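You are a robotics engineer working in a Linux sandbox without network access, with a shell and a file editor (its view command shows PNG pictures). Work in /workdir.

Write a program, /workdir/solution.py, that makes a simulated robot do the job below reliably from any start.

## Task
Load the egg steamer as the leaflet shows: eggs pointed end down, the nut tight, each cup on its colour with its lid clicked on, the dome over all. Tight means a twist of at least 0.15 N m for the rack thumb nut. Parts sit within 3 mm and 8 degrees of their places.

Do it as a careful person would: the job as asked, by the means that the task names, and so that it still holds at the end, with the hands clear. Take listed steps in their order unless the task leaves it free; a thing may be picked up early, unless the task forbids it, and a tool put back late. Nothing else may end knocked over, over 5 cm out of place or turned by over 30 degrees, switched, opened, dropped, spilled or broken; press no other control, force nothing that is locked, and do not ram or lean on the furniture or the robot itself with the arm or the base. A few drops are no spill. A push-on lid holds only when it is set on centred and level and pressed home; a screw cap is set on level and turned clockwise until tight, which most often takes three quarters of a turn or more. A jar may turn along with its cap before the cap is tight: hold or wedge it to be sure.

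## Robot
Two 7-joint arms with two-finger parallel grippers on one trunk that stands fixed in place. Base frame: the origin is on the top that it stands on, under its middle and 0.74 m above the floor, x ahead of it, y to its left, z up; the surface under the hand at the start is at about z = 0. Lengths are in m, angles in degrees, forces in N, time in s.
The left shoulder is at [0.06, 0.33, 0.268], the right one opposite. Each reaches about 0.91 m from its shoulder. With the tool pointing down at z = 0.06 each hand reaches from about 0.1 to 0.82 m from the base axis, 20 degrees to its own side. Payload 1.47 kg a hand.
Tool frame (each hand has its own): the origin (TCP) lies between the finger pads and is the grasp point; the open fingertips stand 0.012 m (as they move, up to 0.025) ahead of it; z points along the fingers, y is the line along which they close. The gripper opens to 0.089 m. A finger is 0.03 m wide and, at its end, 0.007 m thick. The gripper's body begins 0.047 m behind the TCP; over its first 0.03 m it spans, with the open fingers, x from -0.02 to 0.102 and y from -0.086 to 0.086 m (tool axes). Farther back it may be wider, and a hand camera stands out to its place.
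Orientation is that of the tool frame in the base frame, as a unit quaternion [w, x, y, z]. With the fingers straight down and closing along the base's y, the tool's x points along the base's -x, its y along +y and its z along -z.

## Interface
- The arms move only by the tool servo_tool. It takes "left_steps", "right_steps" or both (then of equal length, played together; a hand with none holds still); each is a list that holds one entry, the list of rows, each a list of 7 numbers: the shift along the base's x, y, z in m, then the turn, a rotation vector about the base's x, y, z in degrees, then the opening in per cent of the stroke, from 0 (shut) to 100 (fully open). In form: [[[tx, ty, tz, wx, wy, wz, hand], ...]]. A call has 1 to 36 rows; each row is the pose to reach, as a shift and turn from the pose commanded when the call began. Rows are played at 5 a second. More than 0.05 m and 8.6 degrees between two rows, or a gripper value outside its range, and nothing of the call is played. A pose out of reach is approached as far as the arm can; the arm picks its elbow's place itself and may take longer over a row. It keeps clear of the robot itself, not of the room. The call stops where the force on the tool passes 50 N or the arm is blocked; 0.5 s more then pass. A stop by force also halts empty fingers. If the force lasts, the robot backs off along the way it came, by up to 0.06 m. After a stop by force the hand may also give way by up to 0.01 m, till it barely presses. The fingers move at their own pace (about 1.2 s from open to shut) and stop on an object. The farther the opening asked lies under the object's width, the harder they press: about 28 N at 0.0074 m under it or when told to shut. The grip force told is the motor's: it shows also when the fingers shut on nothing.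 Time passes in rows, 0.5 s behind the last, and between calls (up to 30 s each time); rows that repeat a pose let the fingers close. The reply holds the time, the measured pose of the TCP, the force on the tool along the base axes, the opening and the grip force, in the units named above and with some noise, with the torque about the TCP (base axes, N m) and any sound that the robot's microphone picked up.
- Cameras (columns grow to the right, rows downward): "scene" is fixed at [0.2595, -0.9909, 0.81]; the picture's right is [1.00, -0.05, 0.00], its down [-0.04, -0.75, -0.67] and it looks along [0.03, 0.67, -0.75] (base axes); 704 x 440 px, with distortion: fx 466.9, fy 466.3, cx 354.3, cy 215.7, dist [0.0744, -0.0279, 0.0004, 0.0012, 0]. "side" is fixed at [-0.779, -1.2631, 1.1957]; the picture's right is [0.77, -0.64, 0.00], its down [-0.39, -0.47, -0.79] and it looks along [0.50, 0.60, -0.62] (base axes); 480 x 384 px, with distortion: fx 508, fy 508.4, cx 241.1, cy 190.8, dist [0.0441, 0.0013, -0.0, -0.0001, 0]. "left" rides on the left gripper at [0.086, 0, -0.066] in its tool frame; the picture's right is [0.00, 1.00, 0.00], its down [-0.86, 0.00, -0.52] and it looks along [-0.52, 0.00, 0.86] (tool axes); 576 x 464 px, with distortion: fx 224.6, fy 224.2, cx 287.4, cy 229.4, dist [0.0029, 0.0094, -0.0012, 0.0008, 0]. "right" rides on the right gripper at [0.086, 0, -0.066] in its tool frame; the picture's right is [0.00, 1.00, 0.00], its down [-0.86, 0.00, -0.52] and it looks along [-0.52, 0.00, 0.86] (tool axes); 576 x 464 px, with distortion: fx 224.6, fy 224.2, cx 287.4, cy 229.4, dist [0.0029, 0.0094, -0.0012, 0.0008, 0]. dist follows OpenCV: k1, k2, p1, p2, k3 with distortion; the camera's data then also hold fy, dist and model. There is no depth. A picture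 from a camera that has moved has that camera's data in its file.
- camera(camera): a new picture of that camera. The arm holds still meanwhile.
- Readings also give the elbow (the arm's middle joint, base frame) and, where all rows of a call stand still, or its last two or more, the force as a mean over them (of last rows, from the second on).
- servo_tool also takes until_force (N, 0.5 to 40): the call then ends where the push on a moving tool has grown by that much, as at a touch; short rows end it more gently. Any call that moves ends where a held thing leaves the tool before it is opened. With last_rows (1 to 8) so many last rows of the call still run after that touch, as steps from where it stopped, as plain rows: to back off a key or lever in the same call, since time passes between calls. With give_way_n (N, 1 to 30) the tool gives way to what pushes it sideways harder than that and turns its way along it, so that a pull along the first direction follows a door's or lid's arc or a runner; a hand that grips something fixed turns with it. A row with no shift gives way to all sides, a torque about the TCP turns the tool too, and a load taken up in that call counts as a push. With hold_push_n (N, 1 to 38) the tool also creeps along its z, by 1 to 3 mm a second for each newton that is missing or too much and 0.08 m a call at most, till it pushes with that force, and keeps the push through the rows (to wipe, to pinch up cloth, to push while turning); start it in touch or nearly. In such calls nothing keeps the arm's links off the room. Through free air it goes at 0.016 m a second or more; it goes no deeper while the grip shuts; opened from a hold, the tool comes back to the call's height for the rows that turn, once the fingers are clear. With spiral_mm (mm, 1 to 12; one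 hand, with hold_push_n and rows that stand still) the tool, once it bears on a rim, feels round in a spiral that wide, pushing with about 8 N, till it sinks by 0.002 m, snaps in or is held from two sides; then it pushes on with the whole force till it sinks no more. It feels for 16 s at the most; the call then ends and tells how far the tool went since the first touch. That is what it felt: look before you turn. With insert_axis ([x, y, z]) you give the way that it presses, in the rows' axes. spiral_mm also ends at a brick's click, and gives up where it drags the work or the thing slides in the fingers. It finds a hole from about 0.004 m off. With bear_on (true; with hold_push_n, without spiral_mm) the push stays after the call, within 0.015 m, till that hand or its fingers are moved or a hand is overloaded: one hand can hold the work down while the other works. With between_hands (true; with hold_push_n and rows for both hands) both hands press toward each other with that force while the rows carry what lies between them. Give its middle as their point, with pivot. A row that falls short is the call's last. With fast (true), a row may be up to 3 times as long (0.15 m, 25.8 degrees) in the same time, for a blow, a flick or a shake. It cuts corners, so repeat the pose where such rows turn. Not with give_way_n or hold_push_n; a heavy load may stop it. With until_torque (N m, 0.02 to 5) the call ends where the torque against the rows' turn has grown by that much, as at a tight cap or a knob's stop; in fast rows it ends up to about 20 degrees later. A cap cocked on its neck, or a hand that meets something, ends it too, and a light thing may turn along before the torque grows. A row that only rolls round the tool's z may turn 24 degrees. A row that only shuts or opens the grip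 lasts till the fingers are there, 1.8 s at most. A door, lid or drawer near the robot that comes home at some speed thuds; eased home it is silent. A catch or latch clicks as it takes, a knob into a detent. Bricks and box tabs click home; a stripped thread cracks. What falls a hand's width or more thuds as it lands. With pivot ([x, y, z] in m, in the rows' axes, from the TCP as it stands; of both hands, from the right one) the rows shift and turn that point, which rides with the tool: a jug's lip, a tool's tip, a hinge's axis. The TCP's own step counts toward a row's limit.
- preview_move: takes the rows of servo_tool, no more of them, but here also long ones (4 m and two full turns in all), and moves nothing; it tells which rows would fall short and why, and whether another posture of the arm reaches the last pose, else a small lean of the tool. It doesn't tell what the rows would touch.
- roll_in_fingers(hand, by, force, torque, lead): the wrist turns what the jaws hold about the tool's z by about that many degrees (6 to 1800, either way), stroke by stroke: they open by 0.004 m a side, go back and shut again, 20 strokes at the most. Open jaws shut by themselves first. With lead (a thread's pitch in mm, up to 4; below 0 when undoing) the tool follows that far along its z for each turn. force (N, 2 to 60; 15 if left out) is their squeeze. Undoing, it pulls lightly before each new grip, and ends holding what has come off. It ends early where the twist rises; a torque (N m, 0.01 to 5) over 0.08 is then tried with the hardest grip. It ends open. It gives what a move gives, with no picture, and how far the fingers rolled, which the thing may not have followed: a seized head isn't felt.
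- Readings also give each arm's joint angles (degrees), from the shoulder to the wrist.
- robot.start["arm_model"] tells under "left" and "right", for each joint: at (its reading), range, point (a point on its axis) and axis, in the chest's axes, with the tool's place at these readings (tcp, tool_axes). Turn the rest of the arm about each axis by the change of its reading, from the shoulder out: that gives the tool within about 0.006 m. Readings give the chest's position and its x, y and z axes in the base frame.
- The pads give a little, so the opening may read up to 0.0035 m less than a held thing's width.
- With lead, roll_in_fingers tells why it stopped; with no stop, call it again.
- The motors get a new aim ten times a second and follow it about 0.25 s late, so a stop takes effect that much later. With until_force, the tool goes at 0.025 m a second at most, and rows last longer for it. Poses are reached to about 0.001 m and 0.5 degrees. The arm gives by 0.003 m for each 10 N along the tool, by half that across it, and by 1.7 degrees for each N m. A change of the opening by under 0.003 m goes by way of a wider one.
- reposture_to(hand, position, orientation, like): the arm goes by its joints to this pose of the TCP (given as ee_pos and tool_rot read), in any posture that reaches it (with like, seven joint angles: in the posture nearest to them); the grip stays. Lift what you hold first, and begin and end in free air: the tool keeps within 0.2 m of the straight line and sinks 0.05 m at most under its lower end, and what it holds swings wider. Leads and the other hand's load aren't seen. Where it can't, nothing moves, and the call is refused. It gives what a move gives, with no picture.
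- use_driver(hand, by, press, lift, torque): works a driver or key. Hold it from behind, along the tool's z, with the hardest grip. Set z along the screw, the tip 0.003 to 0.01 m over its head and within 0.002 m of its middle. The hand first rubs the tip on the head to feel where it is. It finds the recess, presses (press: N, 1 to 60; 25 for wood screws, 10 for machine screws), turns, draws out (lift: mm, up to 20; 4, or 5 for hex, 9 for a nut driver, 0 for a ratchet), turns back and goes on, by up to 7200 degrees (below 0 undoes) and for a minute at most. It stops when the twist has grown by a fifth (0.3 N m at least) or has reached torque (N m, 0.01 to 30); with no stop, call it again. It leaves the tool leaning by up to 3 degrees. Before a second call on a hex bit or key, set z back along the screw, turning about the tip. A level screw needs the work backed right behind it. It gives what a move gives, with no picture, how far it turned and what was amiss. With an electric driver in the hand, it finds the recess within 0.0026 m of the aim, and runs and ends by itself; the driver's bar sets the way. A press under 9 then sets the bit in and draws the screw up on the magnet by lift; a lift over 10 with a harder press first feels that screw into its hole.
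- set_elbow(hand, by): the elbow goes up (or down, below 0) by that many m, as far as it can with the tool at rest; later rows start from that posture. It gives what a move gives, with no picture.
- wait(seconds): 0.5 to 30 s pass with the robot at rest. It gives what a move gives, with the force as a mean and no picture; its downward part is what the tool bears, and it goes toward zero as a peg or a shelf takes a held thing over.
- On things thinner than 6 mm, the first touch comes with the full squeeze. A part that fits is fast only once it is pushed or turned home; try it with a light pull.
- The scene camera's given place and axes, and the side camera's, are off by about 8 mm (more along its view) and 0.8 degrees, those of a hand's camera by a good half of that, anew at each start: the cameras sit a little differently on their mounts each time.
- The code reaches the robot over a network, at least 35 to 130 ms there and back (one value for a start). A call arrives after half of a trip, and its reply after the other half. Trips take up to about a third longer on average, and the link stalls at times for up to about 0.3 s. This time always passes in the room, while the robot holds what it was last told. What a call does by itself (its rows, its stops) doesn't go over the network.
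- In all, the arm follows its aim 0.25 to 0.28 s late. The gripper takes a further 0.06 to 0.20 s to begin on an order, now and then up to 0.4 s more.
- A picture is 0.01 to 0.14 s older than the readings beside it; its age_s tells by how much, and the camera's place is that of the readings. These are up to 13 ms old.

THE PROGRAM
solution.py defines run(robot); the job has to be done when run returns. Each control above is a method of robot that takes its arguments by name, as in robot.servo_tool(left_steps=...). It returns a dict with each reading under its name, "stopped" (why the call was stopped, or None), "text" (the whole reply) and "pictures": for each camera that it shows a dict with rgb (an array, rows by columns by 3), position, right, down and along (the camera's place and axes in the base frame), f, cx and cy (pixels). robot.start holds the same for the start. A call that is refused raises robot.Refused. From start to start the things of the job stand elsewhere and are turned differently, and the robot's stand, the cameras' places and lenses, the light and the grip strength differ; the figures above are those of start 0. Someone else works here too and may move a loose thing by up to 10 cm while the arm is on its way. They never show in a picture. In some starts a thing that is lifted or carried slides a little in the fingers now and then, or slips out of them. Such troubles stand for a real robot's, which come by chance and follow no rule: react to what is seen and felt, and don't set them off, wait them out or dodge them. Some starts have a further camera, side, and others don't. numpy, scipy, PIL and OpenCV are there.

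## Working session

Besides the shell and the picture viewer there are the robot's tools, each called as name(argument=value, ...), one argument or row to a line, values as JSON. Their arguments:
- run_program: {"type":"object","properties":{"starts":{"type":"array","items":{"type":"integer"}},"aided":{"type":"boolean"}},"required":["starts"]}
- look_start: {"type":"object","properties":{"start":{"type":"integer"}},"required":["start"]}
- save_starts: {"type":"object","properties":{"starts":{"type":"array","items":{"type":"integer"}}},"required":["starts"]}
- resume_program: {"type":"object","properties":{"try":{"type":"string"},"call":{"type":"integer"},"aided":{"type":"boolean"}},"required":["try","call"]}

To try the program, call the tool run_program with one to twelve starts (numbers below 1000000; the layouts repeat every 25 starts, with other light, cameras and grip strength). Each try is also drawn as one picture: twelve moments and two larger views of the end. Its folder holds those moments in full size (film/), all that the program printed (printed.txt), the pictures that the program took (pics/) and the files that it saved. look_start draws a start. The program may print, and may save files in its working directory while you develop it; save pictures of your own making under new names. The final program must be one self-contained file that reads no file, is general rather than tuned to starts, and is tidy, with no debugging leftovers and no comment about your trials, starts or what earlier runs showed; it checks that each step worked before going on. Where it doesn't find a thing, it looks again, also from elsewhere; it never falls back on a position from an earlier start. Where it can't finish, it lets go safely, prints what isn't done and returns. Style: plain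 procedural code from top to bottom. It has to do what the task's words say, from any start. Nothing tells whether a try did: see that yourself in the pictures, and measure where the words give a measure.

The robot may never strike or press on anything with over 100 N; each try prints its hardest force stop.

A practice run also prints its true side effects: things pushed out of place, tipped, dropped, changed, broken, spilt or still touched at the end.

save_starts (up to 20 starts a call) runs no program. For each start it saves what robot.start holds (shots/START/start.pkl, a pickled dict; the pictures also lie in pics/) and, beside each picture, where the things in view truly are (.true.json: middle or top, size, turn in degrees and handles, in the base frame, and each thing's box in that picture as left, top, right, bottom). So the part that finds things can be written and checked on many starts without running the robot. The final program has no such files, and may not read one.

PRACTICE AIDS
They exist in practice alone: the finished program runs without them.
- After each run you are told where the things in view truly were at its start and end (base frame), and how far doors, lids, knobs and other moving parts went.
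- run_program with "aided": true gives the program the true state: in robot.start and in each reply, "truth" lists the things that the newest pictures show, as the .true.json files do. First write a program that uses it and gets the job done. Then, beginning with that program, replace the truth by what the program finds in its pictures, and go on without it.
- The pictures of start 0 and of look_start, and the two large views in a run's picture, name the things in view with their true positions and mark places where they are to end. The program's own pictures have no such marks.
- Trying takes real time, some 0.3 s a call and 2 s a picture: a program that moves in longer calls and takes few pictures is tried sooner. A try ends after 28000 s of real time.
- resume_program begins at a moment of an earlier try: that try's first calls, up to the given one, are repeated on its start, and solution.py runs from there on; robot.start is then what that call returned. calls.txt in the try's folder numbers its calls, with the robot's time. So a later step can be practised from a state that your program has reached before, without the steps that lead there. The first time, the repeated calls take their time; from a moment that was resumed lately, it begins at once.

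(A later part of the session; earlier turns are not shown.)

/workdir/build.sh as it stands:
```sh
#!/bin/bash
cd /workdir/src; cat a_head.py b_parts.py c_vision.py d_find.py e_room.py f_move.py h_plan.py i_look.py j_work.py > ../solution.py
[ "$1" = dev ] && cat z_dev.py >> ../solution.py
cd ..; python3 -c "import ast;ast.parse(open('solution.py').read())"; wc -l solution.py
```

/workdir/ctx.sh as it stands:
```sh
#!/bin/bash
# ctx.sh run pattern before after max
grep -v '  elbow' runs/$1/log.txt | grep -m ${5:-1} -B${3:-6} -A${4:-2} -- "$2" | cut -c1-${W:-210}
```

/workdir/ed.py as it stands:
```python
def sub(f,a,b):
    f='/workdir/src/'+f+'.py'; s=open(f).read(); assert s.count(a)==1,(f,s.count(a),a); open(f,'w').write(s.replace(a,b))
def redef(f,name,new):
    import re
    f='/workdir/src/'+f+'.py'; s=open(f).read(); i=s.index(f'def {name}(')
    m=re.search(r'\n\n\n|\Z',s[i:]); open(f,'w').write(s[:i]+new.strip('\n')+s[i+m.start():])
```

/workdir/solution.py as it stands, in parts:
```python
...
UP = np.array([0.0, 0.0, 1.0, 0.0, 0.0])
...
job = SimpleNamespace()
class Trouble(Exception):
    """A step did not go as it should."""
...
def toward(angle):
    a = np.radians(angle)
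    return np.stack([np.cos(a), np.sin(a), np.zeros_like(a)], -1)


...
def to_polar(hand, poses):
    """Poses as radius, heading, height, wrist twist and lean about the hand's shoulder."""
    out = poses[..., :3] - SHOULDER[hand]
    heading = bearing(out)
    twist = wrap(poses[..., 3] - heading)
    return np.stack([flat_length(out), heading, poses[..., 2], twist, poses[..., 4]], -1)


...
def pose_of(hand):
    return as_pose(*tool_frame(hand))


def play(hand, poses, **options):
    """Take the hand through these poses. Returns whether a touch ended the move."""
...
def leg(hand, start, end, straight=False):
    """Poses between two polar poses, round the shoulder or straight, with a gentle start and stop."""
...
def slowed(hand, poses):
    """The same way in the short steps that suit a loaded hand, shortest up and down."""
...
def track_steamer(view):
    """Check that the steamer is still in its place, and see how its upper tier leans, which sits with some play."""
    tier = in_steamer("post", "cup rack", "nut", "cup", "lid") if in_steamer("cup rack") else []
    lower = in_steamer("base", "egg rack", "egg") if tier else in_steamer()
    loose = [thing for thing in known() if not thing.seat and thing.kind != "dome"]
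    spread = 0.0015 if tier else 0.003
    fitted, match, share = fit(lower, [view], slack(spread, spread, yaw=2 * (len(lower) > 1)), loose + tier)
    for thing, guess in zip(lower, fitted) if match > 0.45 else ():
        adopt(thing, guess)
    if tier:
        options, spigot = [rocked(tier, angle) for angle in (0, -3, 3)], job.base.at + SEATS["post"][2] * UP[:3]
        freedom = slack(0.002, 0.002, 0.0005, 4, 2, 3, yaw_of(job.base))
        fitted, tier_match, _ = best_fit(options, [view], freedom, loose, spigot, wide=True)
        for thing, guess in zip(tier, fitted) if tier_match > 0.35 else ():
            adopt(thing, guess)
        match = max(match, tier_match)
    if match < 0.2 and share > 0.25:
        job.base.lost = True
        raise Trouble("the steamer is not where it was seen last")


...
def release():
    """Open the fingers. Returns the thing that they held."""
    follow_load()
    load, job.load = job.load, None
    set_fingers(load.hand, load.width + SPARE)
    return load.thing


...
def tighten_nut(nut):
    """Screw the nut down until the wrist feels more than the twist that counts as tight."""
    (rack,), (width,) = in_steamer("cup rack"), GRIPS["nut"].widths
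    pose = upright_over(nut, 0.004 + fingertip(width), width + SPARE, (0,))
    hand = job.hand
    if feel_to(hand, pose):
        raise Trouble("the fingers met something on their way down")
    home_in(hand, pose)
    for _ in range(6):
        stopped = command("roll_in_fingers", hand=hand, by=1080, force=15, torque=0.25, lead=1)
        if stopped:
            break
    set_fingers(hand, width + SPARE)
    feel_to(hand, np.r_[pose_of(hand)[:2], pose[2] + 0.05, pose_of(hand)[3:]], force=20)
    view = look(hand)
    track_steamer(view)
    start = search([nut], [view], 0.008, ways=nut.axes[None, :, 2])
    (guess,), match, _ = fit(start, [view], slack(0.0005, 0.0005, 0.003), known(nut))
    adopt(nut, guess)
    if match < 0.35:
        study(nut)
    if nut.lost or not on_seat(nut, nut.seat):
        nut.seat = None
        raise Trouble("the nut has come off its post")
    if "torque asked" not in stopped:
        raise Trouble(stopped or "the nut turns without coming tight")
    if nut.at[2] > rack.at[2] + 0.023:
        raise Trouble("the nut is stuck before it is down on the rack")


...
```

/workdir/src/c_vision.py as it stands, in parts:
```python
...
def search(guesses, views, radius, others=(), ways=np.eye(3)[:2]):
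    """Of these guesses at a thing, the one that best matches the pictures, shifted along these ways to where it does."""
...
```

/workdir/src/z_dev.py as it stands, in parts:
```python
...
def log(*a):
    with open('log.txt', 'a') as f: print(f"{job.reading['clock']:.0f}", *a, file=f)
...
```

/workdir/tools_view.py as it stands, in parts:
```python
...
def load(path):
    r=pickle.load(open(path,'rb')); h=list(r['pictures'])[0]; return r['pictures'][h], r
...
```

run_program(
  starts=[25,27,29,30,31,32,34,36,38,40,48,49],
  aided=true,
)

```text
start 25: the program ran to its end; ended at 1298 s after 492 calls; force stops 0; side effects: none; picture: runs/026_start25/film.png
truly, at the start (base frame, m): egg steamer base middle [0.32, -0.209, 0.039], turned -80.0 degrees; egg rack middle [0.398, 0.052, 0.01], turned -58.0 degrees; brown egg middle [0.164, 0.069, 0.032], turned -91.0 degrees; brown egg middle [0.163, 0.011, 0.032], turned -91.0 degrees; brown egg middle [0.163, -0.047, 0.032], turned -91.0 degrees; brown egg middle [0.222, 0.068, 0.032], turned -91.0 degrees; brown egg middle [0.221, 0.01, 0.032], turned -91.0 degrees; brown egg middle [0.221, -0.048, 0.032], turned -91.0 degrees; tier post middle [0.123, 0.2, 0.041], turned -76.0 degrees; cup rack middle [0.36, 0.268, 0.01], turned -119.0 degrees; green egg bite cup middle [0.161, -0.291, 0.015], turned -113.0 degrees; orange egg bite cup middle [0.19, -0.368, 0.015], turned -117.0 degrees; green egg bite cup middle [0.319, -0.392, 0.015], turned -81.0 degrees; orange egg bite cup middle [0.236, -0.449, 0.015], turned -91.0 degrees; steamer dome middle [0.457, -0.43, 0.075], turned -88.0 degrees; rack thumb nut middle [0.203, 0.199, 0.009], turned -102.0 degrees
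truly, at the end (base frame, m): egg steamer base middle [0.32, -0.209, 0.039], turned -80.0 degrees; egg rack middle [0.321, -0.209, 0.05], turned -80.0 degrees; brown egg middle [0.271, -0.19, 0.072], turned -146.0 degrees; brown egg middle [0.311, -0.157, 0.072], turned -153.0 degrees; brown egg middle [0.361, -0.174, 0.072], turned 154.0 degrees; brown egg middle [0.28, -0.243, 0.072], turned -147.0 degrees; brown egg middle [0.33, -0.26, 0.072], turned 172.0 degrees; brown egg middle [0.37, -0.226, 0.072], turned -129.0 degrees; tier post middle [0.32, -0.209, 0.101], turned -80.0 degrees; cup rack middle [0.32, -0.209, 0.118], turned 99.0 degrees; green egg bite cup middle [0.36, -0.239, 0.127], turned -171.0 degrees; orange egg bite cup middle [0.348, -0.17, 0.127], turned -79.0 degrees; green egg bite cup middle [0.281, -0.181, 0.127], turned 18.0 degrees; orange egg bite cup middle [0.292, -0.25, 0.127], turned -41.0 degrees; steamer dome middle [0.321, -0.208, 0.121], turned -150.0 degrees; rack thumb nut middle [0.32, -0.209, 0.137], turned -49.0 degrees
lid: it is not where it was seen last
The steamer is loaded.

start 27: the program ran to its end; ended at 1316 s after 489 calls; force stops 0; side effects: none; picture: runs/026_start27/film.png
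truly, at the start (base frame, m): egg steamer base middle [0.251, -0.248, 0.039], turned -68.0 degrees; egg rack middle [0.333, -0.002, 0.01], turned -79.0 degrees; brown egg middle [0.111, 0.06, 0.032], turned -88.0 degrees; brown egg middle [0.112, 0.002, 0.032], turned -88.0 degrees; brown egg middle [0.114, -0.056, 0.032], turned -88.0 degrees; brown egg middle [0.169, 0.062, 0.032], turned -88.0 degrees; brown egg middle [0.17, 0.004, 0.032], turned -88.0 degrees; brown egg middle [0.172, -0.054, 0.032], turned -88.0 degrees; tier post middle [0.152, 0.138, 0.041], turned -68.0 degrees; cup rack middle [0.343, 0.2, 0.01], turned -91.0 degrees; green egg bite cup middle [0.072, -0.421, 0.015], turned -109.0 degrees; orange egg bite cup middle [0.151, -0.518, 0.015], turned -116.0 degrees; green egg bite cup middle [0.206, -0.433, 0.015], turned -103.0 degrees; orange egg bite cup middle [0.238, -0.515, 0.015], turned -89.0 degrees; steamer dome middle [0.395, -0.513, 0.075], turned -109.0 degrees; rack thumb nut middle [0.043, 0.124, 0.009], turned -110.0 degrees
truly, at the end (base frame, m): egg steamer base middle [0.251, -0.248, 0.039], turned -68.0 degrees; egg rack middle [0.252, -0.248, 0.05], turned -68.0 degrees; brown egg middle [0.272, -0.297, 0.072], turned -162.0 degrees; brown egg middle [0.284, -0.206, 0.072], turned -102.0 degrees; brown egg middle [0.304, -0.254, 0.072], turned -174.0 degrees; brown egg middle [0.22, -0.289, 0.072], turned -120.0 degrees; brown egg middle [0.199, -0.241, 0.072], turned -59.0 degrees; brown egg middle [0.231, -0.199, 0.072], turned -6.0 degrees; tier post middle [0.251, -0.248, 0.101], turned 112.0 degrees; cup rack middle [0.252, -0.248, 0.118], turned 112.0 degrees; green egg bite cup middle [0.297, -0.267, 0.127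], turned -81.0 degrees; orange egg bite cup middle [0.232, -0.292, 0.127], turned -23.0 degrees; green egg bite cup middle [0.208, -0.229, 0.127], turned -37.0 degrees; orange egg bite cup middle [0.27, -0.204, 0.127], turned 52.0 degrees; steamer dome middle [0.253, -0.247, 0.121], turned -159.0 degrees; rack thumb nut middle [0.251, -0.248, 0.137], turned 145.0 degrees
egg: it slipped out of the fingers
The steamer is loaded.

start 29: the program ran to its end; ended at 1305 s after 492 calls; force stops 0; side effects: none; picture: runs/026_start29/film.png
truly, at the start (base frame, m): egg steamer base middle [0.284, -0.257, 0.039], turned -95.0 degrees; egg rack middle [0.378, -0.041, 0.01], turned -84.0 degrees; brown egg middle [0.128, 0.012, 0.032], turned -69.0 degrees; brown egg middle [0.149, -0.042, 0.032], turned -69.0 degrees; brown egg middle [0.17, -0.097, 0.032], turned -69.0 degrees; brown egg middle [0.183, 0.033, 0.032], turned -69.0 degrees; brown egg middle [0.203, -0.022, 0.032], turned -69.0 degrees; brown egg middle [0.224, -0.076, 0.032], turned -69.0 degrees; tier post middle [0.214, 0.114, 0.041], turned -50.0 degrees; cup rack middle [0.403, 0.164, 0.01], turned -96.0 degrees; green egg bite cup middle [0.22, -0.409, 0.015], turned -102.0 degrees; orange egg bite cup middle [0.183, -0.511, 0.015], turned -107.0 degrees; green egg bite cup middle [0.312, -0.405, 0.015], turned -75.0 degrees; orange egg bite cup middle [0.311, -0.486, 0.015], turned -121.0 degrees; steamer dome middle [0.512, -0.387, 0.075], turned -72.0 degrees; rack thumb nut middle [0.165, 0.169, 0.009], turned -78.0 degrees
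truly, at the end (base frame, m): egg steamer base middle [0.284, -0.257, 0.039], turned -95.0 degrees; egg rack middle [0.284, -0.258, 0.05], turned -94.0 degrees; brown egg middle [0.289, -0.205, 0.072], turned -140.0 degrees; brown egg middle [0.333, -0.234, 0.072], turned 154.0 degrees; brown egg middle [0.241, -0.227, 0.072], turned -85.0 degrees; brown egg middle [0.281, -0.311, 0.072], turned -140.0 degrees; brown egg middle [0.328, -0.287, 0.072], turned -145.0 degrees; brown egg middle [0.236, -0.28, 0.072], turned -31.0 degrees; tier post middle [0.284, -0.257, 0.101], turned -96.0 degrees; cup rack middle [0.284, -0.257, 0.118], turned -96.0 degrees; green egg bite cup middle [0.315, -0.295, 0.127], turned -156.0 degrees; orange egg bite cup middle [0.322, -0.227, 0.127], turned -53.0 degrees; green egg bite cup middle [0.255, -0.219, 0.127], turned -104.0 degrees; orange egg bite cup middle [0.247, -0.287, 0.127], turned -91.0 degrees; steamer dome middle [0.285, -0.257, 0.121], turned -143.0 degrees; rack thumb nut middle [0.284, -0.257, 0.137], turned -144.0 degrees
nut: it turns too hard, or the strokes slip, at about 0.23 N m
lid: it is not where it was seen last
The steamer is loaded.

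start 30: the program ran to its end; ended at 1485 s after 548 calls; force stops 0; side effects: none; picture: runs/026_start30/film.png
truly, at the start (base frame, m): egg steamer base middle [0.264, -0.26, 0.039], turned -67.0 degrees; egg rack middle [0.392, -0.031, 0.01], turned -79.0 degrees; brown egg middle [0.106, 0.03, 0.032], turned -72.0 degrees; brown egg middle [0.124, -0.025, 0.032], turned -72.0 degrees; brown egg middle [0.141, -0.08, 0.032], turned -72.0 degrees; brown egg middle [0.161, 0.048, 0.032], turned -72.0 degrees; brown egg middle [0.179, -0.007, 0.032], turned -72.0 degrees; brown egg middle [0.197, -0.063, 0.032], turned -72.0 degrees; tier post middle [0.224, 0.115, 0.041], turned -51.0 degrees; cup rack middle [0.385, 0.226, 0.01], turned -95.0 degrees; green egg bite cup middle [0.18, -0.426, 0.015], turned -81.0 degrees; orange egg bite cup middle [0.226, -0.514, 0.015], turned -83.0 degrees; green egg bite cup middle [0.325, -0.436, 0.015], turned -72.0 degrees; orange egg bite cup middle [0.257, -0.421, 0.015], turned -86.0 degrees; steamer dome middle [0.549, -0.394, 0.075], turned -113.0 degrees; rack thumb nut middle [0.142, 0.219, 0.009], turned -59.0 degrees
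truly, at the end (base frame, m): egg steamer base middle [0.264, -0.26, 0.039], turned -67.0 degrees; egg rack middle [0.265, -0.26, 0.05], turned -66.0 degrees; brown egg middle [0.212, -0.254, 0.072], turned -109.0 degrees; brown egg middle [0.318, -0.265, 0.072], turned -42.0 degrees; brown egg middle [0.295, -0.218, 0.072], turned 179.0 degrees; brown egg middle [0.233, -0.303, 0.072], turned -175.0 degrees; brown egg middle [0.244, -0.211, 0.072], turned -109.0 degrees; brown egg middle [0.286, -0.309, 0.072], turned -169.0 degrees; tier post middle [0.264, -0.26, 0.101], turned -68.0 degrees; cup rack middle [0.264, -0.26, 0.118], turned -68.0 degrees; green egg bite cup middle [0.309, -0.28, 0.127], turned -102.0 degrees; orange egg bite cup middle [0.283, -0.214, 0.127], turned -9.0 degrees; green egg bite cup middle [0.22, -0.241, 0.127], turned -44.0 degrees; orange egg bite cup middle [0.246, -0.305, 0.127], turned -36.0 degrees; steamer dome middle [0.266, -0.26, 0.121], turned -179.0 degrees; rack thumb nut middle [0.264, -0.26, 0.137], turned -102.0 degrees
cup rack: the steamer is not where it was seen last
The steamer is loaded.

start 31: the program ran to its end; ended at 1283 s after 495 calls; force stops 0; side effects: none; picture: runs/026_start31/film.png
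truly, at the start (base frame, m): egg steamer base middle [0.323, -0.268, 0.039], turned -91.0 degrees; egg rack middle [0.402, -0.056, 0.01], turned -72.0 degrees; brown egg middle [0.1, -0.023, 0.032], turned -92.0 degrees; brown egg middle [0.098, -0.081, 0.032], turned -92.0 degrees; brown egg middle [0.096, -0.139, 0.032], turned -92.0 degrees; brown egg middle [0.158, -0.026, 0.032], turned -92.0 degrees; brown egg middle [0.156, -0.084, 0.032], turned -92.0 degrees; brown egg middle [0.154, -0.141, 0.032], turned -92.0 degrees; tier post middle [0.127, 0.082, 0.041], turned -53.0 degrees; cup rack middle [0.357, 0.171, 0.01], turned -142.0 degrees; green egg bite cup middle [0.164, -0.341, 0.015], turned -83.0 degrees; orange egg bite cup middle [0.198, -0.437, 0.015], turned -81.0 degrees; green egg bite cup middle [0.314, -0.411, 0.015], turned -87.0 degrees; orange egg bite cup middle [0.246, -0.516, 0.015], turned -69.0 degrees; steamer dome middle [0.449, -0.475, 0.075], turned -87.0 degrees; rack thumb nut middle [0.161, 0.201, 0.009], turned -104.0 degrees
truly, at the end (base frame, m): egg steamer base middle [0.323, -0.268, 0.039], turned -91.0 degrees; egg rack middle [0.323, -0.268, 0.05], turned -92.0 degrees; brown egg middle [0.325, -0.215, 0.072], turned -116.0 degrees; brown egg middle [0.321, -0.321, 0.072], turned 103.0 degrees; brown egg middle [0.369, -0.244, 0.072], turned 132.0 degrees; brown egg middle [0.275, -0.292, 0.072], turned -148.0 degrees; brown egg middle [0.278, -0.241, 0.072], turned -77.0 degrees; brown egg middle [0.367, -0.296, 0.072], turned -136.0 degrees; tier post middle [0.323, -0.268, 0.101], turned -95.0 degrees; cup rack middle [0.323, -0.268, 0.118], turned -96.0 degrees; green egg bite cup middle [0.353, -0.306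, 0.127], turned -140.0 degrees; orange egg bite cup middle [0.361, -0.238, 0.127], turned -43.0 degrees; green egg bite cup middle [0.292, -0.23, 0.127], turned -3.0 degrees; orange egg bite cup middle [0.286, -0.3, 0.127], turned -21.0 degrees; steamer dome middle [0.323, -0.267, 0.121], turned 122.0 degrees; rack thumb nut middle [0.323, -0.268, 0.137], turned -158.0 degrees
dome: it slipped out of the fingers
The steamer is loaded.

start 32: the program ran to its end; ended at 1195 s after 425 calls; force stops 0; side effects: none; picture: runs/026_start32/film.png
truly, at the start (base frame, m): egg steamer base middle [0.257, -0.263, 0.039], turned -104.0 degrees; egg rack middle [0.365, 0.01, 0.01], turned -70.0 degrees; brown egg middle [0.155, 0.056, 0.032], turned -93.0 degrees; brown egg middle [0.151, -0.002, 0.032], turned -93.0 degrees; brown egg middle [0.148, -0.06, 0.032], turned -93.0 degrees; brown egg middle [0.212, 0.053, 0.032], turned -93.0 degrees; brown egg middle [0.209, -0.005, 0.032], turned -93.0 degrees; brown egg middle [0.206, -0.063, 0.032], turned -93.0 degrees; tier post middle [0.161, 0.161, 0.041], turned -43.0 degrees; cup rack middle [0.304, 0.213, 0.01], turned -132.0 degrees; green egg bite cup middle [0.108, -0.429, 0.015], turned -104.0 degrees; orange egg bite cup middle [0.139, -0.51, 0.015], turned -87.0 degrees; green egg bite cup middle [0.243, -0.422, 0.015], turned -79.0 degrees; orange egg bite cup middle [0.205, -0.518, 0.015], turned -81.0 degrees; steamer dome middle [0.385, -0.492, 0.075], turned -96.0 degrees; rack thumb nut middle [0.055, 0.094, 0.009], turned -56.0 degrees
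truly, at the end (base frame, m): egg steamer base middle [0.257, -0.263, 0.039], turned -104.0 degrees; egg rack middle [0.257, -0.263, 0.05], turned -104.0 degrees; brown egg middle [0.244, -0.315, 0.072], turned 126.0 degrees; brown egg middle [0.295, -0.301, 0.072], turned 133.0 degrees; brown egg middle [0.308, -0.249, 0.072], turned -101.0 degrees; brown egg middle [0.206, -0.278, 0.072], turned -113.0 degrees; brown egg middle [0.219, -0.226, 0.072], turned -89.0 degrees; brown egg middle [0.27, -0.212, 0.072], turned -150.0 degrees; tier post middle [0.257, -0.263, 0.101], turned 75.0 degrees; cup rack middle [0.257, -0.263, 0.118], turned -107.0 degrees; green egg bite cup middle [0.279, -0.307, 0.127], turned -121.0 degrees; orange egg bite cup middle [0.299, -0.24, 0.127], turned -33.0 degrees; green egg bite cup middle [0.234, -0.219, 0.127], turned -18.0 degrees; orange egg bite cup middle [0.214, -0.286, 0.127], turned -2.0 degrees; steamer dome middle [0.257, -0.263, 0.121], turned -147.0 degrees; rack thumb nut middle [0.257, -0.263, 0.137], turned 177.0 degrees
The steamer is loaded.

start 34: the program ran to its end; ended at 1269 s after 461 calls; force stops 0; side effects: none; picture: runs/026_start34/film.png
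truly, at the start (base frame, m): egg steamer base middle [0.236, -0.263, 0.039], turned -108.0 degrees; egg rack middle [0.365, 0.01, 0.01], turned -70.0 degrees; brown egg middle [0.122, 0.033, 0.032], turned -70.0 degrees; brown egg middle [0.141, -0.022, 0.032], turned -70.0 degrees; brown egg middle [0.161, -0.076, 0.032], turned -70.0 degrees; brown egg middle [0.176, 0.053, 0.032], turned -70.0 degrees; brown egg middle [0.196, -0.002, 0.032], turned -70.0 degrees; brown egg middle [0.215, -0.057, 0.032], turned -70.0 degrees; tier post middle [0.04, 0.119, 0.041], turned -88.0 degrees; cup rack middle [0.306, 0.188, 0.01], turned -94.0 degrees; green egg bite cup middle [0.121, -0.429, 0.015], turned -70.0 degrees; orange egg bite cup middle [0.046, -0.487, 0.015], turned -111.0 degrees; green egg bite cup middle [0.198, -0.441, 0.015], turned -63.0 degrees; orange egg bite cup middle [0.233, -0.512, 0.015], turned -91.0 degrees; steamer dome middle [0.376, -0.54, 0.075], turned -83.0 degrees; rack thumb nut middle [0.16, 0.215, 0.009], turned -84.0 degrees
truly, at the end (base frame, m): egg steamer base middle [0.236, -0.263, 0.039], turned -108.0 degrees; egg rack middle [0.236, -0.263, 0.05], turned -107.0 degrees; brown egg middle [0.221, -0.314, 0.072], turned -147.0 degrees; brown egg middle [0.253, -0.213, 0.072], turned -141.0 degrees; brown egg middle [0.289, -0.25, 0.072], turned -33.0 degrees; brown egg middle [0.185, -0.274, 0.072], turned -111.0 degrees; brown egg middle [0.2, -0.223, 0.072], turned -93.0 degrees; brown egg middle [0.273, -0.302, 0.072], turned -111.0 degrees; tier post middle [0.236, -0.263, 0.101], turned 72.0 degrees; cup rack middle [0.236, -0.263, 0.118], turned -109.0 degrees; green egg bite cup middle [0.257, -0.307, 0.127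], turned -77.0 degrees; orange egg bite cup middle [0.279, -0.242, 0.127], turned -34.0 degrees; orange egg bite cup middle [0.193, -0.284, 0.127], turned 62.0 degrees; steamer dome middle [0.236, -0.263, 0.121], turned 87.0 degrees; rack thumb nut middle [0.236, -0.263, 0.137], turned -107.0 degrees; cup lid middle [0.257, -0.307, 0.141], turned -54.0 degrees
dome: it is not where it was seen last
The steamer is loaded.

start 36: the program ran to its end; ended at 1337 s after 483 calls; force stops 0; side effects: none; picture: runs/026_start36/film.png
truly, at the start (base frame, m): egg steamer base middle [0.361, -0.17, 0.039], turned -71.0 degrees; egg rack middle [0.432, 0.083, 0.01], turned -91.0 degrees; brown egg middle [0.116, 0.119, 0.032], turned -78.0 degrees; brown egg middle [0.128, 0.063, 0.032], turned -78.0 degrees; brown egg middle [0.14, 0.006, 0.032], turned -78.0 degrees; brown egg middle [0.173, 0.131, 0.032], turned -78.0 degrees; brown egg middle [0.185, 0.075, 0.032], turned -78.0 degrees; brown egg middle [0.197, 0.018, 0.032], turned -78.0 degrees; tier post middle [0.141, 0.216, 0.041], turned -45.0 degrees; cup rack middle [0.44, 0.318, 0.01], turned -90.0 degrees; green egg bite cup middle [0.199, -0.304, 0.015], turned -95.0 degrees; orange egg bite cup middle [0.231, -0.396, 0.015], turned -102.0 degrees; green egg bite cup middle [0.284, -0.33, 0.015], turned -90.0 degrees; orange egg bite cup middle [0.338, -0.408, 0.015], turned -113.0 degrees; steamer dome middle [0.521, -0.394, 0.075], turned -75.0 degrees; rack thumb nut middle [0.174, 0.281, 0.009], turned -128.0 degrees
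truly, at the end (base frame, m): egg steamer base middle [0.361, -0.17, 0.039], turned -71.0 degrees; egg rack middle [0.362, -0.17, 0.05], turned -71.0 degrees; brown egg middle [0.396, -0.13, 0.072], turned 97.0 degrees; brown egg middle [0.344, -0.12, 0.072], turned 175.0 degrees; brown egg middle [0.31, -0.16, 0.072], turned -77.0 degrees; brown egg middle [0.414, -0.18, 0.072], turned -59.0 degrees; brown egg middle [0.379, -0.221, 0.072], turned 178.0 degrees; brown egg middle [0.327, -0.21, 0.072], turned 164.0 degrees; tier post middle [0.361, -0.17, 0.101], turned 110.0 degrees; cup rack middle [0.361, -0.17, 0.118], turned -70.0 degrees; green egg bite cup middle [0.406, -0.191, 0.127], turned -166.0 degrees; orange egg bite cup middle [0.381, -0.126, 0.127], turned -53.0 degrees; green egg bite cup middle [0.317, -0.151, 0.127], turned -123.0 degrees; orange egg bite cup middle [0.34, -0.214, 0.127], turned 97.0 degrees; steamer dome middle [0.361, -0.17, 0.121], turned -135.0 degrees; rack thumb nut middle [0.361, -0.17, 0.137], turned 74.0 degrees
cup: it is not where it was seen last
The steamer is loaded.

start 38: the program ran to its end; ended at 1312 s after 468 calls; force stops 0; side effects: none; picture: runs/026_start38/film.png
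truly, at the start (base frame, m): egg steamer base middle [0.311, -0.285, 0.039], turned -84.0 degrees; egg rack middle [0.348, -0.059, 0.01], turned -63.0 degrees; brown egg middle [0.128, 0.011, 0.032], turned -100.0 degrees; brown egg middle [0.119, -0.047, 0.032], turned -100.0 degrees; brown egg middle [0.109, -0.104, 0.032], turned -100.0 degrees; brown egg middle [0.185, 0.001, 0.032], turned -100.0 degrees; brown egg middle [0.176, -0.056, 0.032], turned -100.0 degrees; brown egg middle [0.166, -0.113, 0.032], turned -100.0 degrees; tier post middle [0.091, 0.136, 0.041], turned -64.0 degrees; cup rack middle [0.356, 0.16, 0.01], turned -94.0 degrees; green egg bite cup middle [0.143, -0.409, 0.015], turned -74.0 degrees; orange egg bite cup middle [0.11, -0.507, 0.015], turned -102.0 degrees; green egg bite cup middle [0.235, -0.432, 0.015], turned -77.0 degrees; orange egg bite cup middle [0.233, -0.507, 0.015], turned -107.0 degrees; steamer dome middle [0.439, -0.52, 0.075], turned -87.0 degrees; rack thumb nut middle [0.19, 0.202, 0.009], turned -109.0 degrees
truly, at the end (base frame, m): egg steamer base middle [0.311, -0.285, 0.039], turned -84.0 degrees; egg rack middle [0.312, -0.285, 0.05], turned -83.0 degrees; brown egg middle [0.264, -0.264, 0.072], turned -85.0 degrees; brown egg middle [0.355, -0.254, 0.072], turned 172.0 degrees; brown egg middle [0.361, -0.306, 0.072], turned -177.0 degrees; brown egg middle [0.269, -0.317, 0.072], turned -135.0 degrees; brown egg middle [0.318, -0.339, 0.072], turned 165.0 degrees; brown egg middle [0.306, -0.233, 0.072], turned -128.0 degrees; tier post middle [0.311, -0.286, 0.101], turned 96.0 degrees; cup rack middle [0.311, -0.286, 0.118], turned -85.0 degrees; green egg bite cup middle [0.348, -0.318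, 0.127], turned -114.0 degrees; orange egg bite cup middle [0.343, -0.248, 0.127], turned 123.0 degrees; green egg bite cup middle [0.273, -0.255, 0.127], turned -94.0 degrees; orange egg bite cup middle [0.279, -0.323, 0.127], turned -54.0 degrees; steamer dome middle [0.312, -0.286, 0.121], turned -162.0 degrees; rack thumb nut middle [0.311, -0.286, 0.137], turned 176.0 degrees
cup: it is not where it was seen last
The steamer is loaded.

start 40: the program ran to its end; ended at 1350 s after 496 calls; force stops 0; side effects: none; picture: runs/026_start40/film.png
truly, at the start (base frame, m): egg steamer base middle [0.349, -0.169, 0.039], turned -75.0 degrees; egg rack middle [0.386, 0.127, 0.01], turned -86.0 degrees; brown egg middle [0.134, 0.175, 0.032], turned -81.0 degrees; brown egg middle [0.143, 0.117, 0.032], turned -81.0 degrees; brown egg middle [0.152, 0.06, 0.032], turned -81.0 degrees; brown egg middle [0.191, 0.184, 0.032], turned -81.0 degrees; brown egg middle [0.2, 0.127, 0.032], turned -81.0 degrees; brown egg middle [0.209, 0.069, 0.032], turned -81.0 degrees; tier post middle [0.171, 0.261, 0.041], turned -52.0 degrees; cup rack middle [0.413, 0.277, 0.01], turned -90.0 degrees; green egg bite cup middle [0.138, -0.235, 0.015], turned -56.0 degrees; orange egg bite cup middle [0.166, -0.351, 0.015], turned -99.0 degrees; green egg bite cup middle [0.271, -0.333, 0.015], turned -96.0 degrees; orange egg bite cup middle [0.384, -0.391, 0.015], turned -79.0 degrees; steamer dome middle [0.527, -0.39, 0.075], turned -102.0 degrees; rack thumb nut middle [0.265, 0.331, 0.009], turned -55.0 degrees
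truly, at the end (base frame, m): egg steamer base middle [0.349, -0.169, 0.039], turned -75.0 degrees; egg rack middle [0.35, -0.168, 0.05], turned -75.0 degrees; brown egg middle [0.387, -0.129, 0.072], turned -90.0 degrees; brown egg middle [0.336, -0.117, 0.072], turned -137.0 degrees; brown egg middle [0.364, -0.218, 0.072], turned 162.0 degrees; brown egg middle [0.401, -0.181, 0.072], turned -41.0 degrees; brown egg middle [0.313, -0.205, 0.072], turned -138.0 degrees; brown egg middle [0.298, -0.156, 0.072], turned -89.0 degrees; tier post middle [0.349, -0.169, 0.101], turned 105.0 degrees; cup rack middle [0.349, -0.168, 0.118], turned -75.0 degrees; green egg bite cup middle [0.393, -0.193, 0.127], turned -169.0 degrees; orange egg bite cup middle [0.374, -0.126, 0.127], turned -64.0 degrees; green egg bite cup middle [0.308, -0.145, 0.127], turned -135.0 degrees; orange egg bite cup middle [0.325, -0.211, 0.127], turned 67.0 degrees; steamer dome middle [0.349, -0.169, 0.121], turned -157.0 degrees; rack thumb nut middle [0.349, -0.169, 0.137], turned -49.0 degrees
egg rack: it slipped out of the fingers
egg: it slipped out of the fingers
The steamer is loaded.

start 48: the program ran to its end; ended at 1227 s after 469 calls; force stops 0; side effects: none; picture: runs/026_start48/film.png
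truly, at the start (base frame, m): egg steamer base middle [0.353, -0.267, 0.039], turned -80.0 degrees; egg rack middle [0.382, -0.004, 0.01], turned -66.0 degrees; brown egg middle [0.145, 0.033, 0.032], turned -87.0 degrees; brown egg middle [0.148, -0.025, 0.032], turned -87.0 degrees; brown egg middle [0.151, -0.083, 0.032], turned -87.0 degrees; brown egg middle [0.203, 0.036, 0.032], turned -87.0 degrees; brown egg middle [0.206, -0.022, 0.032], turned -87.0 degrees; brown egg middle [0.209, -0.08, 0.032], turned -87.0 degrees; tier post middle [0.224, 0.181, 0.041], turned -104.0 degrees; cup rack middle [0.392, 0.234, 0.01], turned -103.0 degrees; green egg bite cup middle [0.201, -0.319, 0.015], turned -78.0 degrees; orange egg bite cup middle [0.166, -0.409, 0.015], turned -114.0 degrees; green egg bite cup middle [0.264, -0.468, 0.015], turned -91.0 degrees; orange egg bite cup middle [0.361, -0.506, 0.015], turned -124.0 degrees; steamer dome middle [0.534, -0.488, 0.075], turned -91.0 degrees; rack thumb nut middle [0.222, 0.121, 0.009], turned -75.0 degrees
truly, at the end (base frame, m): egg steamer base middle [0.353, -0.267, 0.039], turned -80.0 degrees; egg rack middle [0.353, -0.267, 0.05], turned -80.0 degrees; brown egg middle [0.304, -0.249, 0.072], turned 79.0 degrees; brown egg middle [0.344, -0.215, 0.072], turned 167.0 degrees; brown egg middle [0.394, -0.234, 0.072], turned 103.0 degrees; brown egg middle [0.313, -0.301, 0.072], turned 163.0 degrees; brown egg middle [0.363, -0.32, 0.072], turned 169.0 degrees; brown egg middle [0.404, -0.284, 0.072], turned -124.0 degrees; tier post middle [0.353, -0.267, 0.101], turned -81.0 degrees; cup rack middle [0.353, -0.267, 0.118], turned -82.0 degrees; green egg bite cup middle [0.391, -0.297,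 0.127], turned -95.0 degrees; orange egg bite cup middle [0.381, -0.228, 0.127], turned -58.0 degrees; green egg bite cup middle [0.312, -0.238, 0.127], turned -102.0 degrees; orange egg bite cup middle [0.323, -0.306, 0.127], turned -74.0 degrees; steamer dome middle [0.352, -0.268, 0.121], turned -166.0 degrees; rack thumb nut middle [0.353, -0.267, 0.137], turned 129.0 degrees
The steamer is loaded.

start 49: the program ran to its end; ended at 1291 s after 465 calls; force stops 0; side effects: none; picture: runs/026_start49/film.png
truly, at the start (base frame, m): egg steamer base middle [0.28, -0.133, 0.039], turned -89.0 degrees; egg rack middle [0.367, 0.15, 0.01], turned -57.0 degrees; brown egg middle [0.139, 0.209, 0.032], turned -100.0 degrees; brown egg middle [0.129, 0.152, 0.032], turned -100.0 degrees; brown egg middle [0.12, 0.095, 0.032], turned -100.0 degrees; brown egg middle [0.196, 0.2, 0.032], turned -100.0 degrees; brown egg middle [0.187, 0.142, 0.032], turned -100.0 degrees; brown egg middle [0.177, 0.085, 0.032], turned -100.0 degrees; tier post middle [0.216, 0.294, 0.041], turned -56.0 degrees; cup rack middle [0.378, 0.362, 0.01], turned -86.0 degrees; green egg bite cup middle [0.195, -0.275, 0.015], turned -103.0 degrees; orange egg bite cup middle [0.124, -0.251, 0.015], turned -101.0 degrees; green egg bite cup middle [0.283, -0.302, 0.015], turned -90.0 degrees; orange egg bite cup middle [0.292, -0.377, 0.015], turned -88.0 degrees; steamer dome middle [0.499, -0.29, 0.075], turned -106.0 degrees; rack thumb nut middle [0.185, 0.369, 0.009], turned -95.0 degrees
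truly, at the end (base frame, m): egg steamer base middle [0.28, -0.133, 0.039], turned -89.0 degrees; egg rack middle [0.281, -0.132, 0.05], turned -88.0 degrees; brown egg middle [0.326, -0.104, 0.072], turned -109.0 degrees; brown egg middle [0.327, -0.157, 0.072], turned -38.0 degrees; brown egg middle [0.282, -0.184, 0.072], turned 149.0 degrees; brown egg middle [0.28, -0.079, 0.072], turned -56.0 degrees; brown egg middle [0.234, -0.108, 0.072], turned -128.0 degrees; brown egg middle [0.235, -0.16, 0.072], turned -128.0 degrees; tier post middle [0.28, -0.133, 0.101], turned -91.0 degrees; cup rack middle [0.281, -0.133, 0.118], turned -91.0 degrees; green egg bite cup middle [0.313, -0.168, 0.127], turned -156.0 degrees; orange egg bite cup middle [0.317, -0.099, 0.127], turned 172.0 degrees; green egg bite cup middle [0.247, -0.097, 0.127], turned -133.0 degrees; orange egg bite cup middle [0.244, -0.166, 0.127], turned -71.0 degrees; steamer dome middle [0.282, -0.132, 0.121], turned -153.0 degrees; rack thumb nut middle [0.28, -0.133, 0.137], turned -160.0 degrees
The steamer is loaded.
```

```bash
cd /workdir; for r in runs/026_*; do echo "$(basename $r) snaps $(grep -c 'insert lid.*snap' $r/log.txt) click $(grep -c upright_over $r/log.txt) false: $(grep 'insert.*False' $r/log.txt | awk '{print $3}' | paste -sd,) studies $(grep -c askew $r/log.txt) offs $(grep PLAN $r/log.txt | grep -vc 'off \[0.0, 0.0')"; done; grep -h "roll_in" runs/026_start29/log.txt runs/026_start30/log.txt | cut -c1-420; W=200 ./ctx.sh 026_start30 "steamer is not" 12 24 1
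```

```text
026_start25 snaps 4 click 1 false:  studies 1 offs 1
026_start27 snaps 4 click 1 false:  studies 2 offs 0
026_start29 snaps 4 click 2 false:  studies 1 offs 0
026_start30 snaps 4 click 1 false:  studies 3 offs 0
026_start31 snaps 4 click 1 false:  studies 1 offs 1
026_start32 snaps 4 click 1 false:  studies 0 offs 0
026_start34 snaps 4 click 1 false:  studies 2 offs 0
026_start36 snaps 4 click 1 false:  studies 1 offs 0
026_start38 snaps 4 click 1 false:  studies 2 offs 0
026_start40 snaps 4 click 1 false:  studies 2 offs 0
026_start48 snaps 4 click 1 false:  studies 0 offs 0
026_start49 snaps 4 click 1 false:  studies 0 offs 1
727    roll_in_fingers right [0.285, -0.2571, 0.1598] [-1.2, 0.5, -0.7]  ['fingers rolled: 1080.0', 'strokes: 7']
790    roll_in_fingers right [0.2851, -0.2574, 0.1566] [0.1, 0.0, 0.0]  ['fingers rolled: 920.0', 'strokes: 6']
817    roll_in_fingers right [0.2839, -0.2574, 0.1555] [-0.1, 0.1, 0.0]  ['fingers rolled: 140.0', 'strokes: 3', 'stopped: it turns too hard, or the strokes slip, at about 0.23 N m']
852    roll_in_fingers right [0.285, -0.257, 0.1563] [-0.1, -0.4, -0.5]  ['fingers rolled: 8.0', 'strokes: 2', 'stopped: the twist at the wrist rose to the torque asked for']
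978    roll_in_fingers right [0.2639, -0.2602, 0.1603] [0.4, 0.4, -0.2]  ['fingers rolled: 1080.0', 'strokes: 7']
1039    roll_in_fingers right [0.2644, -0.2591, 0.1574] [1.0, 1.0, 0.4]  ['fingers rolled: 930.0', 'strokes: 6']
1065    roll_in_fingers right [0.2646, -0.2586, 0.1569] [0.3, 0.0, 0.6]  ['fingers rolled: 134.0', 'strokes: 3', 'stopped: the twist at the wrist rose to the torque asked for']
570 look 51 look_at right call 238
570 askew post 3 6 m0.64 tilt0 [264.8, -260.8, 60.2] terr[-0.2, 0.2, 0.2] tilt0 yaw0.5
570    on_seat post True [0.2, 0.1, 0.2] tilt0.3 terr[-0.2, 0.2, 0.2] tilt0 yaw0.5
570 PLAN cup rack right lean -5 w 0.019 off [0.0, 0.0] take 0 leave 180 cost 0.9 [385.5, 226.1, 0.0] call 238
600 look 52 pick_up right call 242
600    sight cup rack m0.75 s0.88 d [-0.4, -0.9, 0.0] terr[0.1, -0.8, 0.0] tilt0 yaw-0.2
608 look 53 pick_up right call 248
608    sight cup rack m0.66 s0.75 d [0.3, 0.4, 0.0] terr[0.4, -0.4, 0.0] tilt0 yaw-0.5
610    fingers 0.0 0.0188 27.7
625 look 54 set_down right call 254
625    held cup rack m0.87 d [0.2, 0.2, 0.2] tilt0.1 terr[0.6, -0.4, 1.0] tilt0 yaw0.5
625    track 9 m0.15 s0.27 [-0.2, -0.2, 0.0] y-0.2 terr[-0.7, -0.8, 0.0] tilt0 yaw-0.5
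625 !! set_down Trouble the steamer is not where it was seen last
643    servo_tool right [0.3854, 0.2243, 0.0392] [-1.2, 0.1, 0.3] TOUCH []
644    fingers 0.027 0.0272 0.0
654 look 55 look_at right call 263
661 look 56 look_at right call 266
673 look 57 look_at right call 270
673 askew base 3 2 m0.46 tilt2 [263.4, -260.7, -13.9] terr[-0.6, -0.7, -13.9] tilt0 yaw-11.1
687    reposture_to right [0.2151, -0.9107, 0.3197] [0.5, -0.2, -0.5]  []
700 look 58 look_at left call 279
714    reposture_to left [0.2162, 0.9085, 0.3489] [-0.7, -0.6, -0.4]  []
731 look 59 look_at right call 289
750    reposture_to right [0.2156, -0.9087, 0.3191] [-0.8, -0.1, -0.5]  []
767 look 60 look_at right call 301
767 askew cup rack 3 2 m0.77 tilt0 [385.8, 225.5, 0.0] terr[-0.2, -0.5, 0.0] tilt0 yaw-0.1
790    reposture_to right [0.2162, -0.9093, 0.3222] [0.8, 0.7, 0.5]  []
808 look 61 look_at right call 314
808    track 9 m0.56 s0.78 [1.2, -0.0, 0.0] y-0.8 terr[-0.5, -0.7, 0.0] tilt0 yaw-1.1
808 panel -66.00000000000004 terr[0.6, -0.7, 0.0] tilt0 yaw1.0
808 PLAN cup rack right lean 0 w 0.026 off [0.0, 0.0] take 270 leave 90 cost 1.2 [385.8, 225.5, 0.0] call 314
822 look 62 pick_up right call 319
822    sight cup rack m0.66 s0.91 d [0.1, 0.1, 0.0] terr[-0.1, -0.4, 0.0] tilt0 yaw0.1
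828 look 63 pick_up right call 323
828    sight cup rack m0.60 s0.73 d [-0.1, 0.2, 0.0] terr[-0.2, -0.2, 0.0] tilt0 yaw0.4
830    fingers 0.006999999999999999 0.0263 28.4
846 look 64 set_down right call 329
```

```bash
cd /workdir && for r in 026_start27 026_start31 026_start40; do echo == $r; W=170 ./ctx.sh $r "slipped" 3 5 2 | grep -v look; done
```

```text
== 026_start27
372    fingers 0.0366 0.0421 16.5
377    servo_tool right [0.1142, 0.0046, 0.1155] [1.0, 0.3, -0.5]  ['stopped in row 9 (right hand): the held thing left the tool; the commanded pose is now the measured o
378    fingers 0.0504 0.0501 0.0
378 !! play Trouble it slipped out of the fingers
397 askew egg 3 5 m0.91 tilt24 [120.4, -0.9, 2.3] terr[12.4, -3.9, 11.6] tilt26
397 PLAN egg right lean 10 w 0.0424 off [0.0, 0.0] take 0 leave 150 cost 0.5 [171.7, -53.6, 0.0] call 163
== 026_start31
1190    sight dome m0.74 s0.95 d [-0.3, 0.2, 0.0] terr[-1.4, -0.0, 0.0] tilt0
1191    fingers 0.012600000000000004 0.0316 21.0
1194    fingers 0.0396 0.0394 0.2
1194 !! play Trouble it slipped out of the fingers
1214 askew dome 3 2 m0.63 tilt0 [448.2, -486.3, 0.0] terr[-0.8, -0.3, 0.0] tilt0
1214 PLAN dome right lean 0 w 0.0316 off [0.0, 0.0] take 264 leave 192 cost 0.0 [448.2, -486.3, 0.0] call 470
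== 026_start40
234    fingers 0.0 0.0187 25.1
240    servo_tool right [0.3843, 0.1267, 0.124] [0.2, -0.3, 0.2]  ['stopped in row 13 (right hand): the held thing left the tool; the commanded pose is now the measured o
241    fingers 0.027 0.0269 0.0
241 !! play Trouble it slipped out of the fingers
262 askew egg rack 3 2 m0.98 tilt0 [381.1, 126.9, 0.0] terr[0.1, -0.1, 0.0] tilt0 yaw-0.2
262 PLAN egg rack right lean 5 w 0.026 off [0.0, 0.0] take 270 leave 90 cost 0.2 [381.1, 126.9, 0.0] call 94
--
364    sight egg m0.83 s0.85 d [-0.3, -0.5, 0.0] terr[-0.0, -0.3, -0.7] tilt0
365    fingers 0.0366 0.0408 12.1
368    fingers 0.0504 0.0503 0.0
368 !! play Trouble it slipped out of the fingers
388 askew egg 3 5 m0.93 tilt8 [213.3, 65.9, 1.2] terr[4.3, -3.1, 3.5] tilt8
388 PLAN egg right lean 5 w 0.0424 off [0.0, 0.0] take 342 leave 36 cost 0.3 [213.3, 65.9, 1.2] call 153
```

View /workdir/runs/026_start25/film.png

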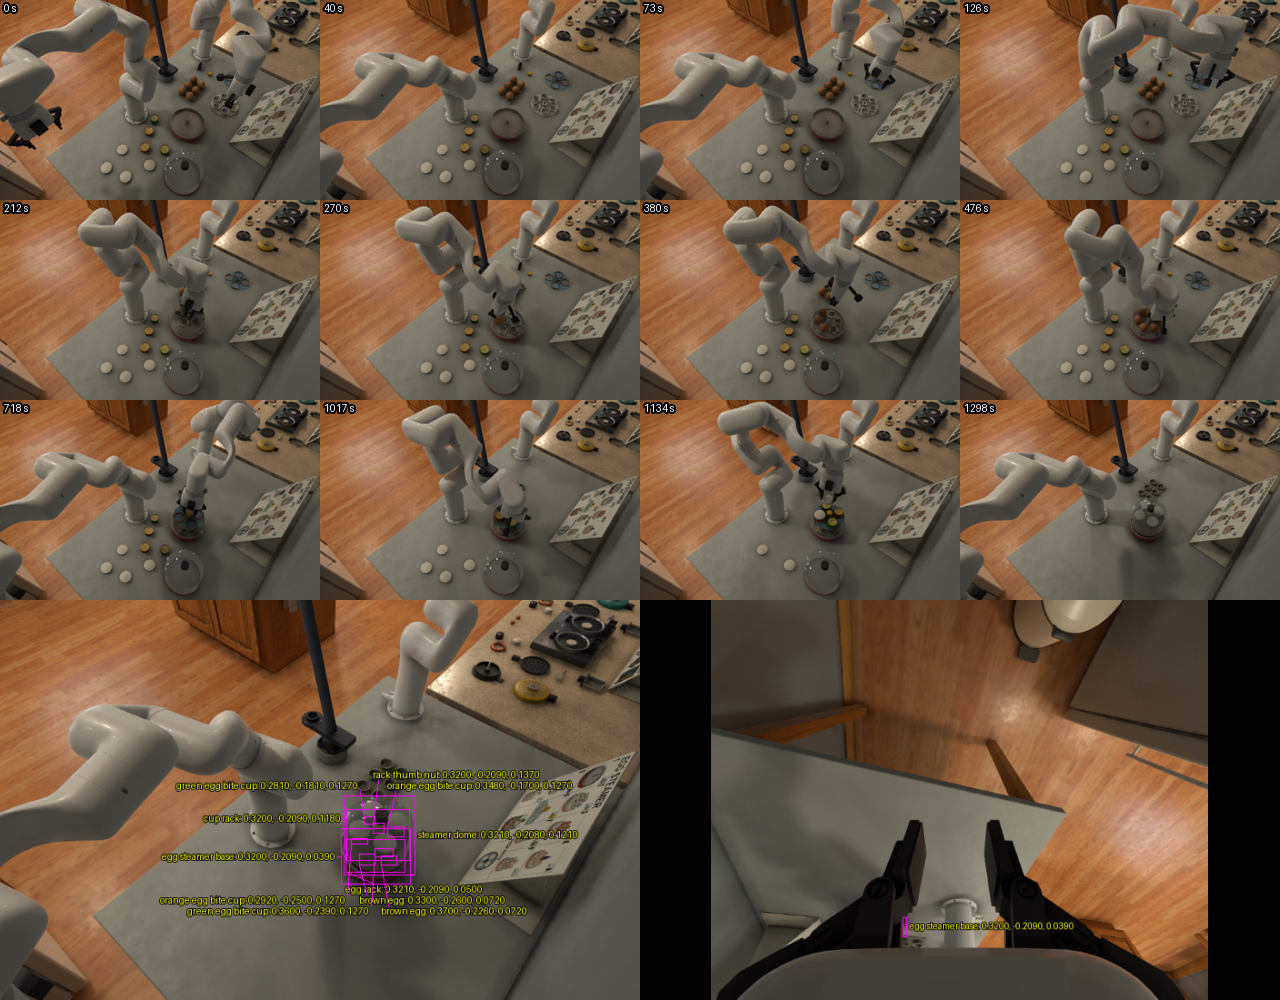

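```bash
cd /workdir && export OMP_NUM_THREADS=1 && python3 - <<'E'
import glob,re,json,numpy as np
R=[]
for f in glob.glob('runs/02[126]_*/log.txt'):
    L=open(f).read().split('\n')
    for i,l in enumerate(L):
        m=re.search(r'track (\d+) m([\d.]+) s([\d.]+)',l)
        if m:
            t=re.search(r'tier \d+ m([\d.]+)',L[i+1]); mt=max(float(m[2]),float(t[1]) if t else 0)
            if mt<.4 and float(m[3])>.15: R.append((mt,float(m[3]),int(m[1]),f[5:16],l.split()[0]))
print(sorted(R)[:25])
T=set()
for f in glob.glob('shots/*/pics/*.true.json'):
    J=json.load(open(f)); J=J if isinstance(J,list) else J['things']
    for t in J: T.add((t['name'],t.get('tilt'),round(t['centre'][2],3)))
print(sorted(T))
E
grep -h "stopped:" runs/02[126]_*/log.txt | grep roll_in | sed 's/.*stopped: //' | sort | uniq -c
```

```text
[(0.15, 0.27, 9, '026_start30', '625')]
[('brown egg', 0, 0.032), ('cup rack', 0, 0.01), ('egg rack', 0, 0.01), ('egg steamer base', 0, 0.039), ('green egg bite cup', 0, 0.015), ('orange egg bite cup', 0, 0.015), ('rack thumb nut', 0, 0.009), ('steamer dome', 0, 0.075), ('tier post', 0, 0.041)]
      1 it turns too hard, or the strokes slip, at about 0.23 N m']
     28 the twist at the wrist rose to the torque asked for']
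```

```bash
cd /workdir && export OMP_NUM_THREADS=1 && python3 - <<'E'
from ed import *
sub('i_look','if match < 0.2 and share > 0.25:','if match < 0.12 and share > 0.25:')
sub('j_work','''    if "torque asked" not in stopped:
''','''    if "torque asked" not in stopped and not any(float(twist) > 0.18 for twist in re.findall(r"([\\d.]+) N m", stopped)):
''')
E
cat > src/z_inject.py <<'E'

# ---- dev: injected drops
_pick = pick_up
job.dropped = {}
def pick_up(plan):
    _pick(plan)
    kind, hand = plan.thing.kind, plan.hand
    if not hasattr(job, 'rng'): job.rng = np.random.default_rng(int(abs(job.base.at[0]) * 1e7))
    n = job.dropped[kind] = job.dropped.get(kind, 0) + 1
    if n not in DROPS.get(kind, ()): return
    h = job.rng.uniform(*HEIGHTS)
    P = pose_of(hand) + UP * h
    play(hand, slowed(hand, P[None]))
    if TILTED:
        P[4] -= 45; P[:3] += 0.02 * toward(P[3]) * 0
        play(hand, leg(hand, to_polar(hand, pose_of(hand)), to_polar(hand, P)))
    log('INJECT', kind, f'h{h:.3f}')
    thing = release(); thing.at, thing.lost = thing.at * [1, 1, 0], True
    raise Trouble(f"injected drop {h + 0.025:.2f}")
E
./build.sh dev; cat src/z_inject.py >> solution.py; cat >> solution.py <<'E'
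DROPS={'egg rack':(1,),'egg':(1,4,7),'post':(1,),'cup rack':(1,),'nut':(1,),'cup':(1,4),'lid':(1,4),'dome':(1,)}; HEIGHTS=(0.0,0.075); TILTED=False
E
```

```text
1603 solution.py
```

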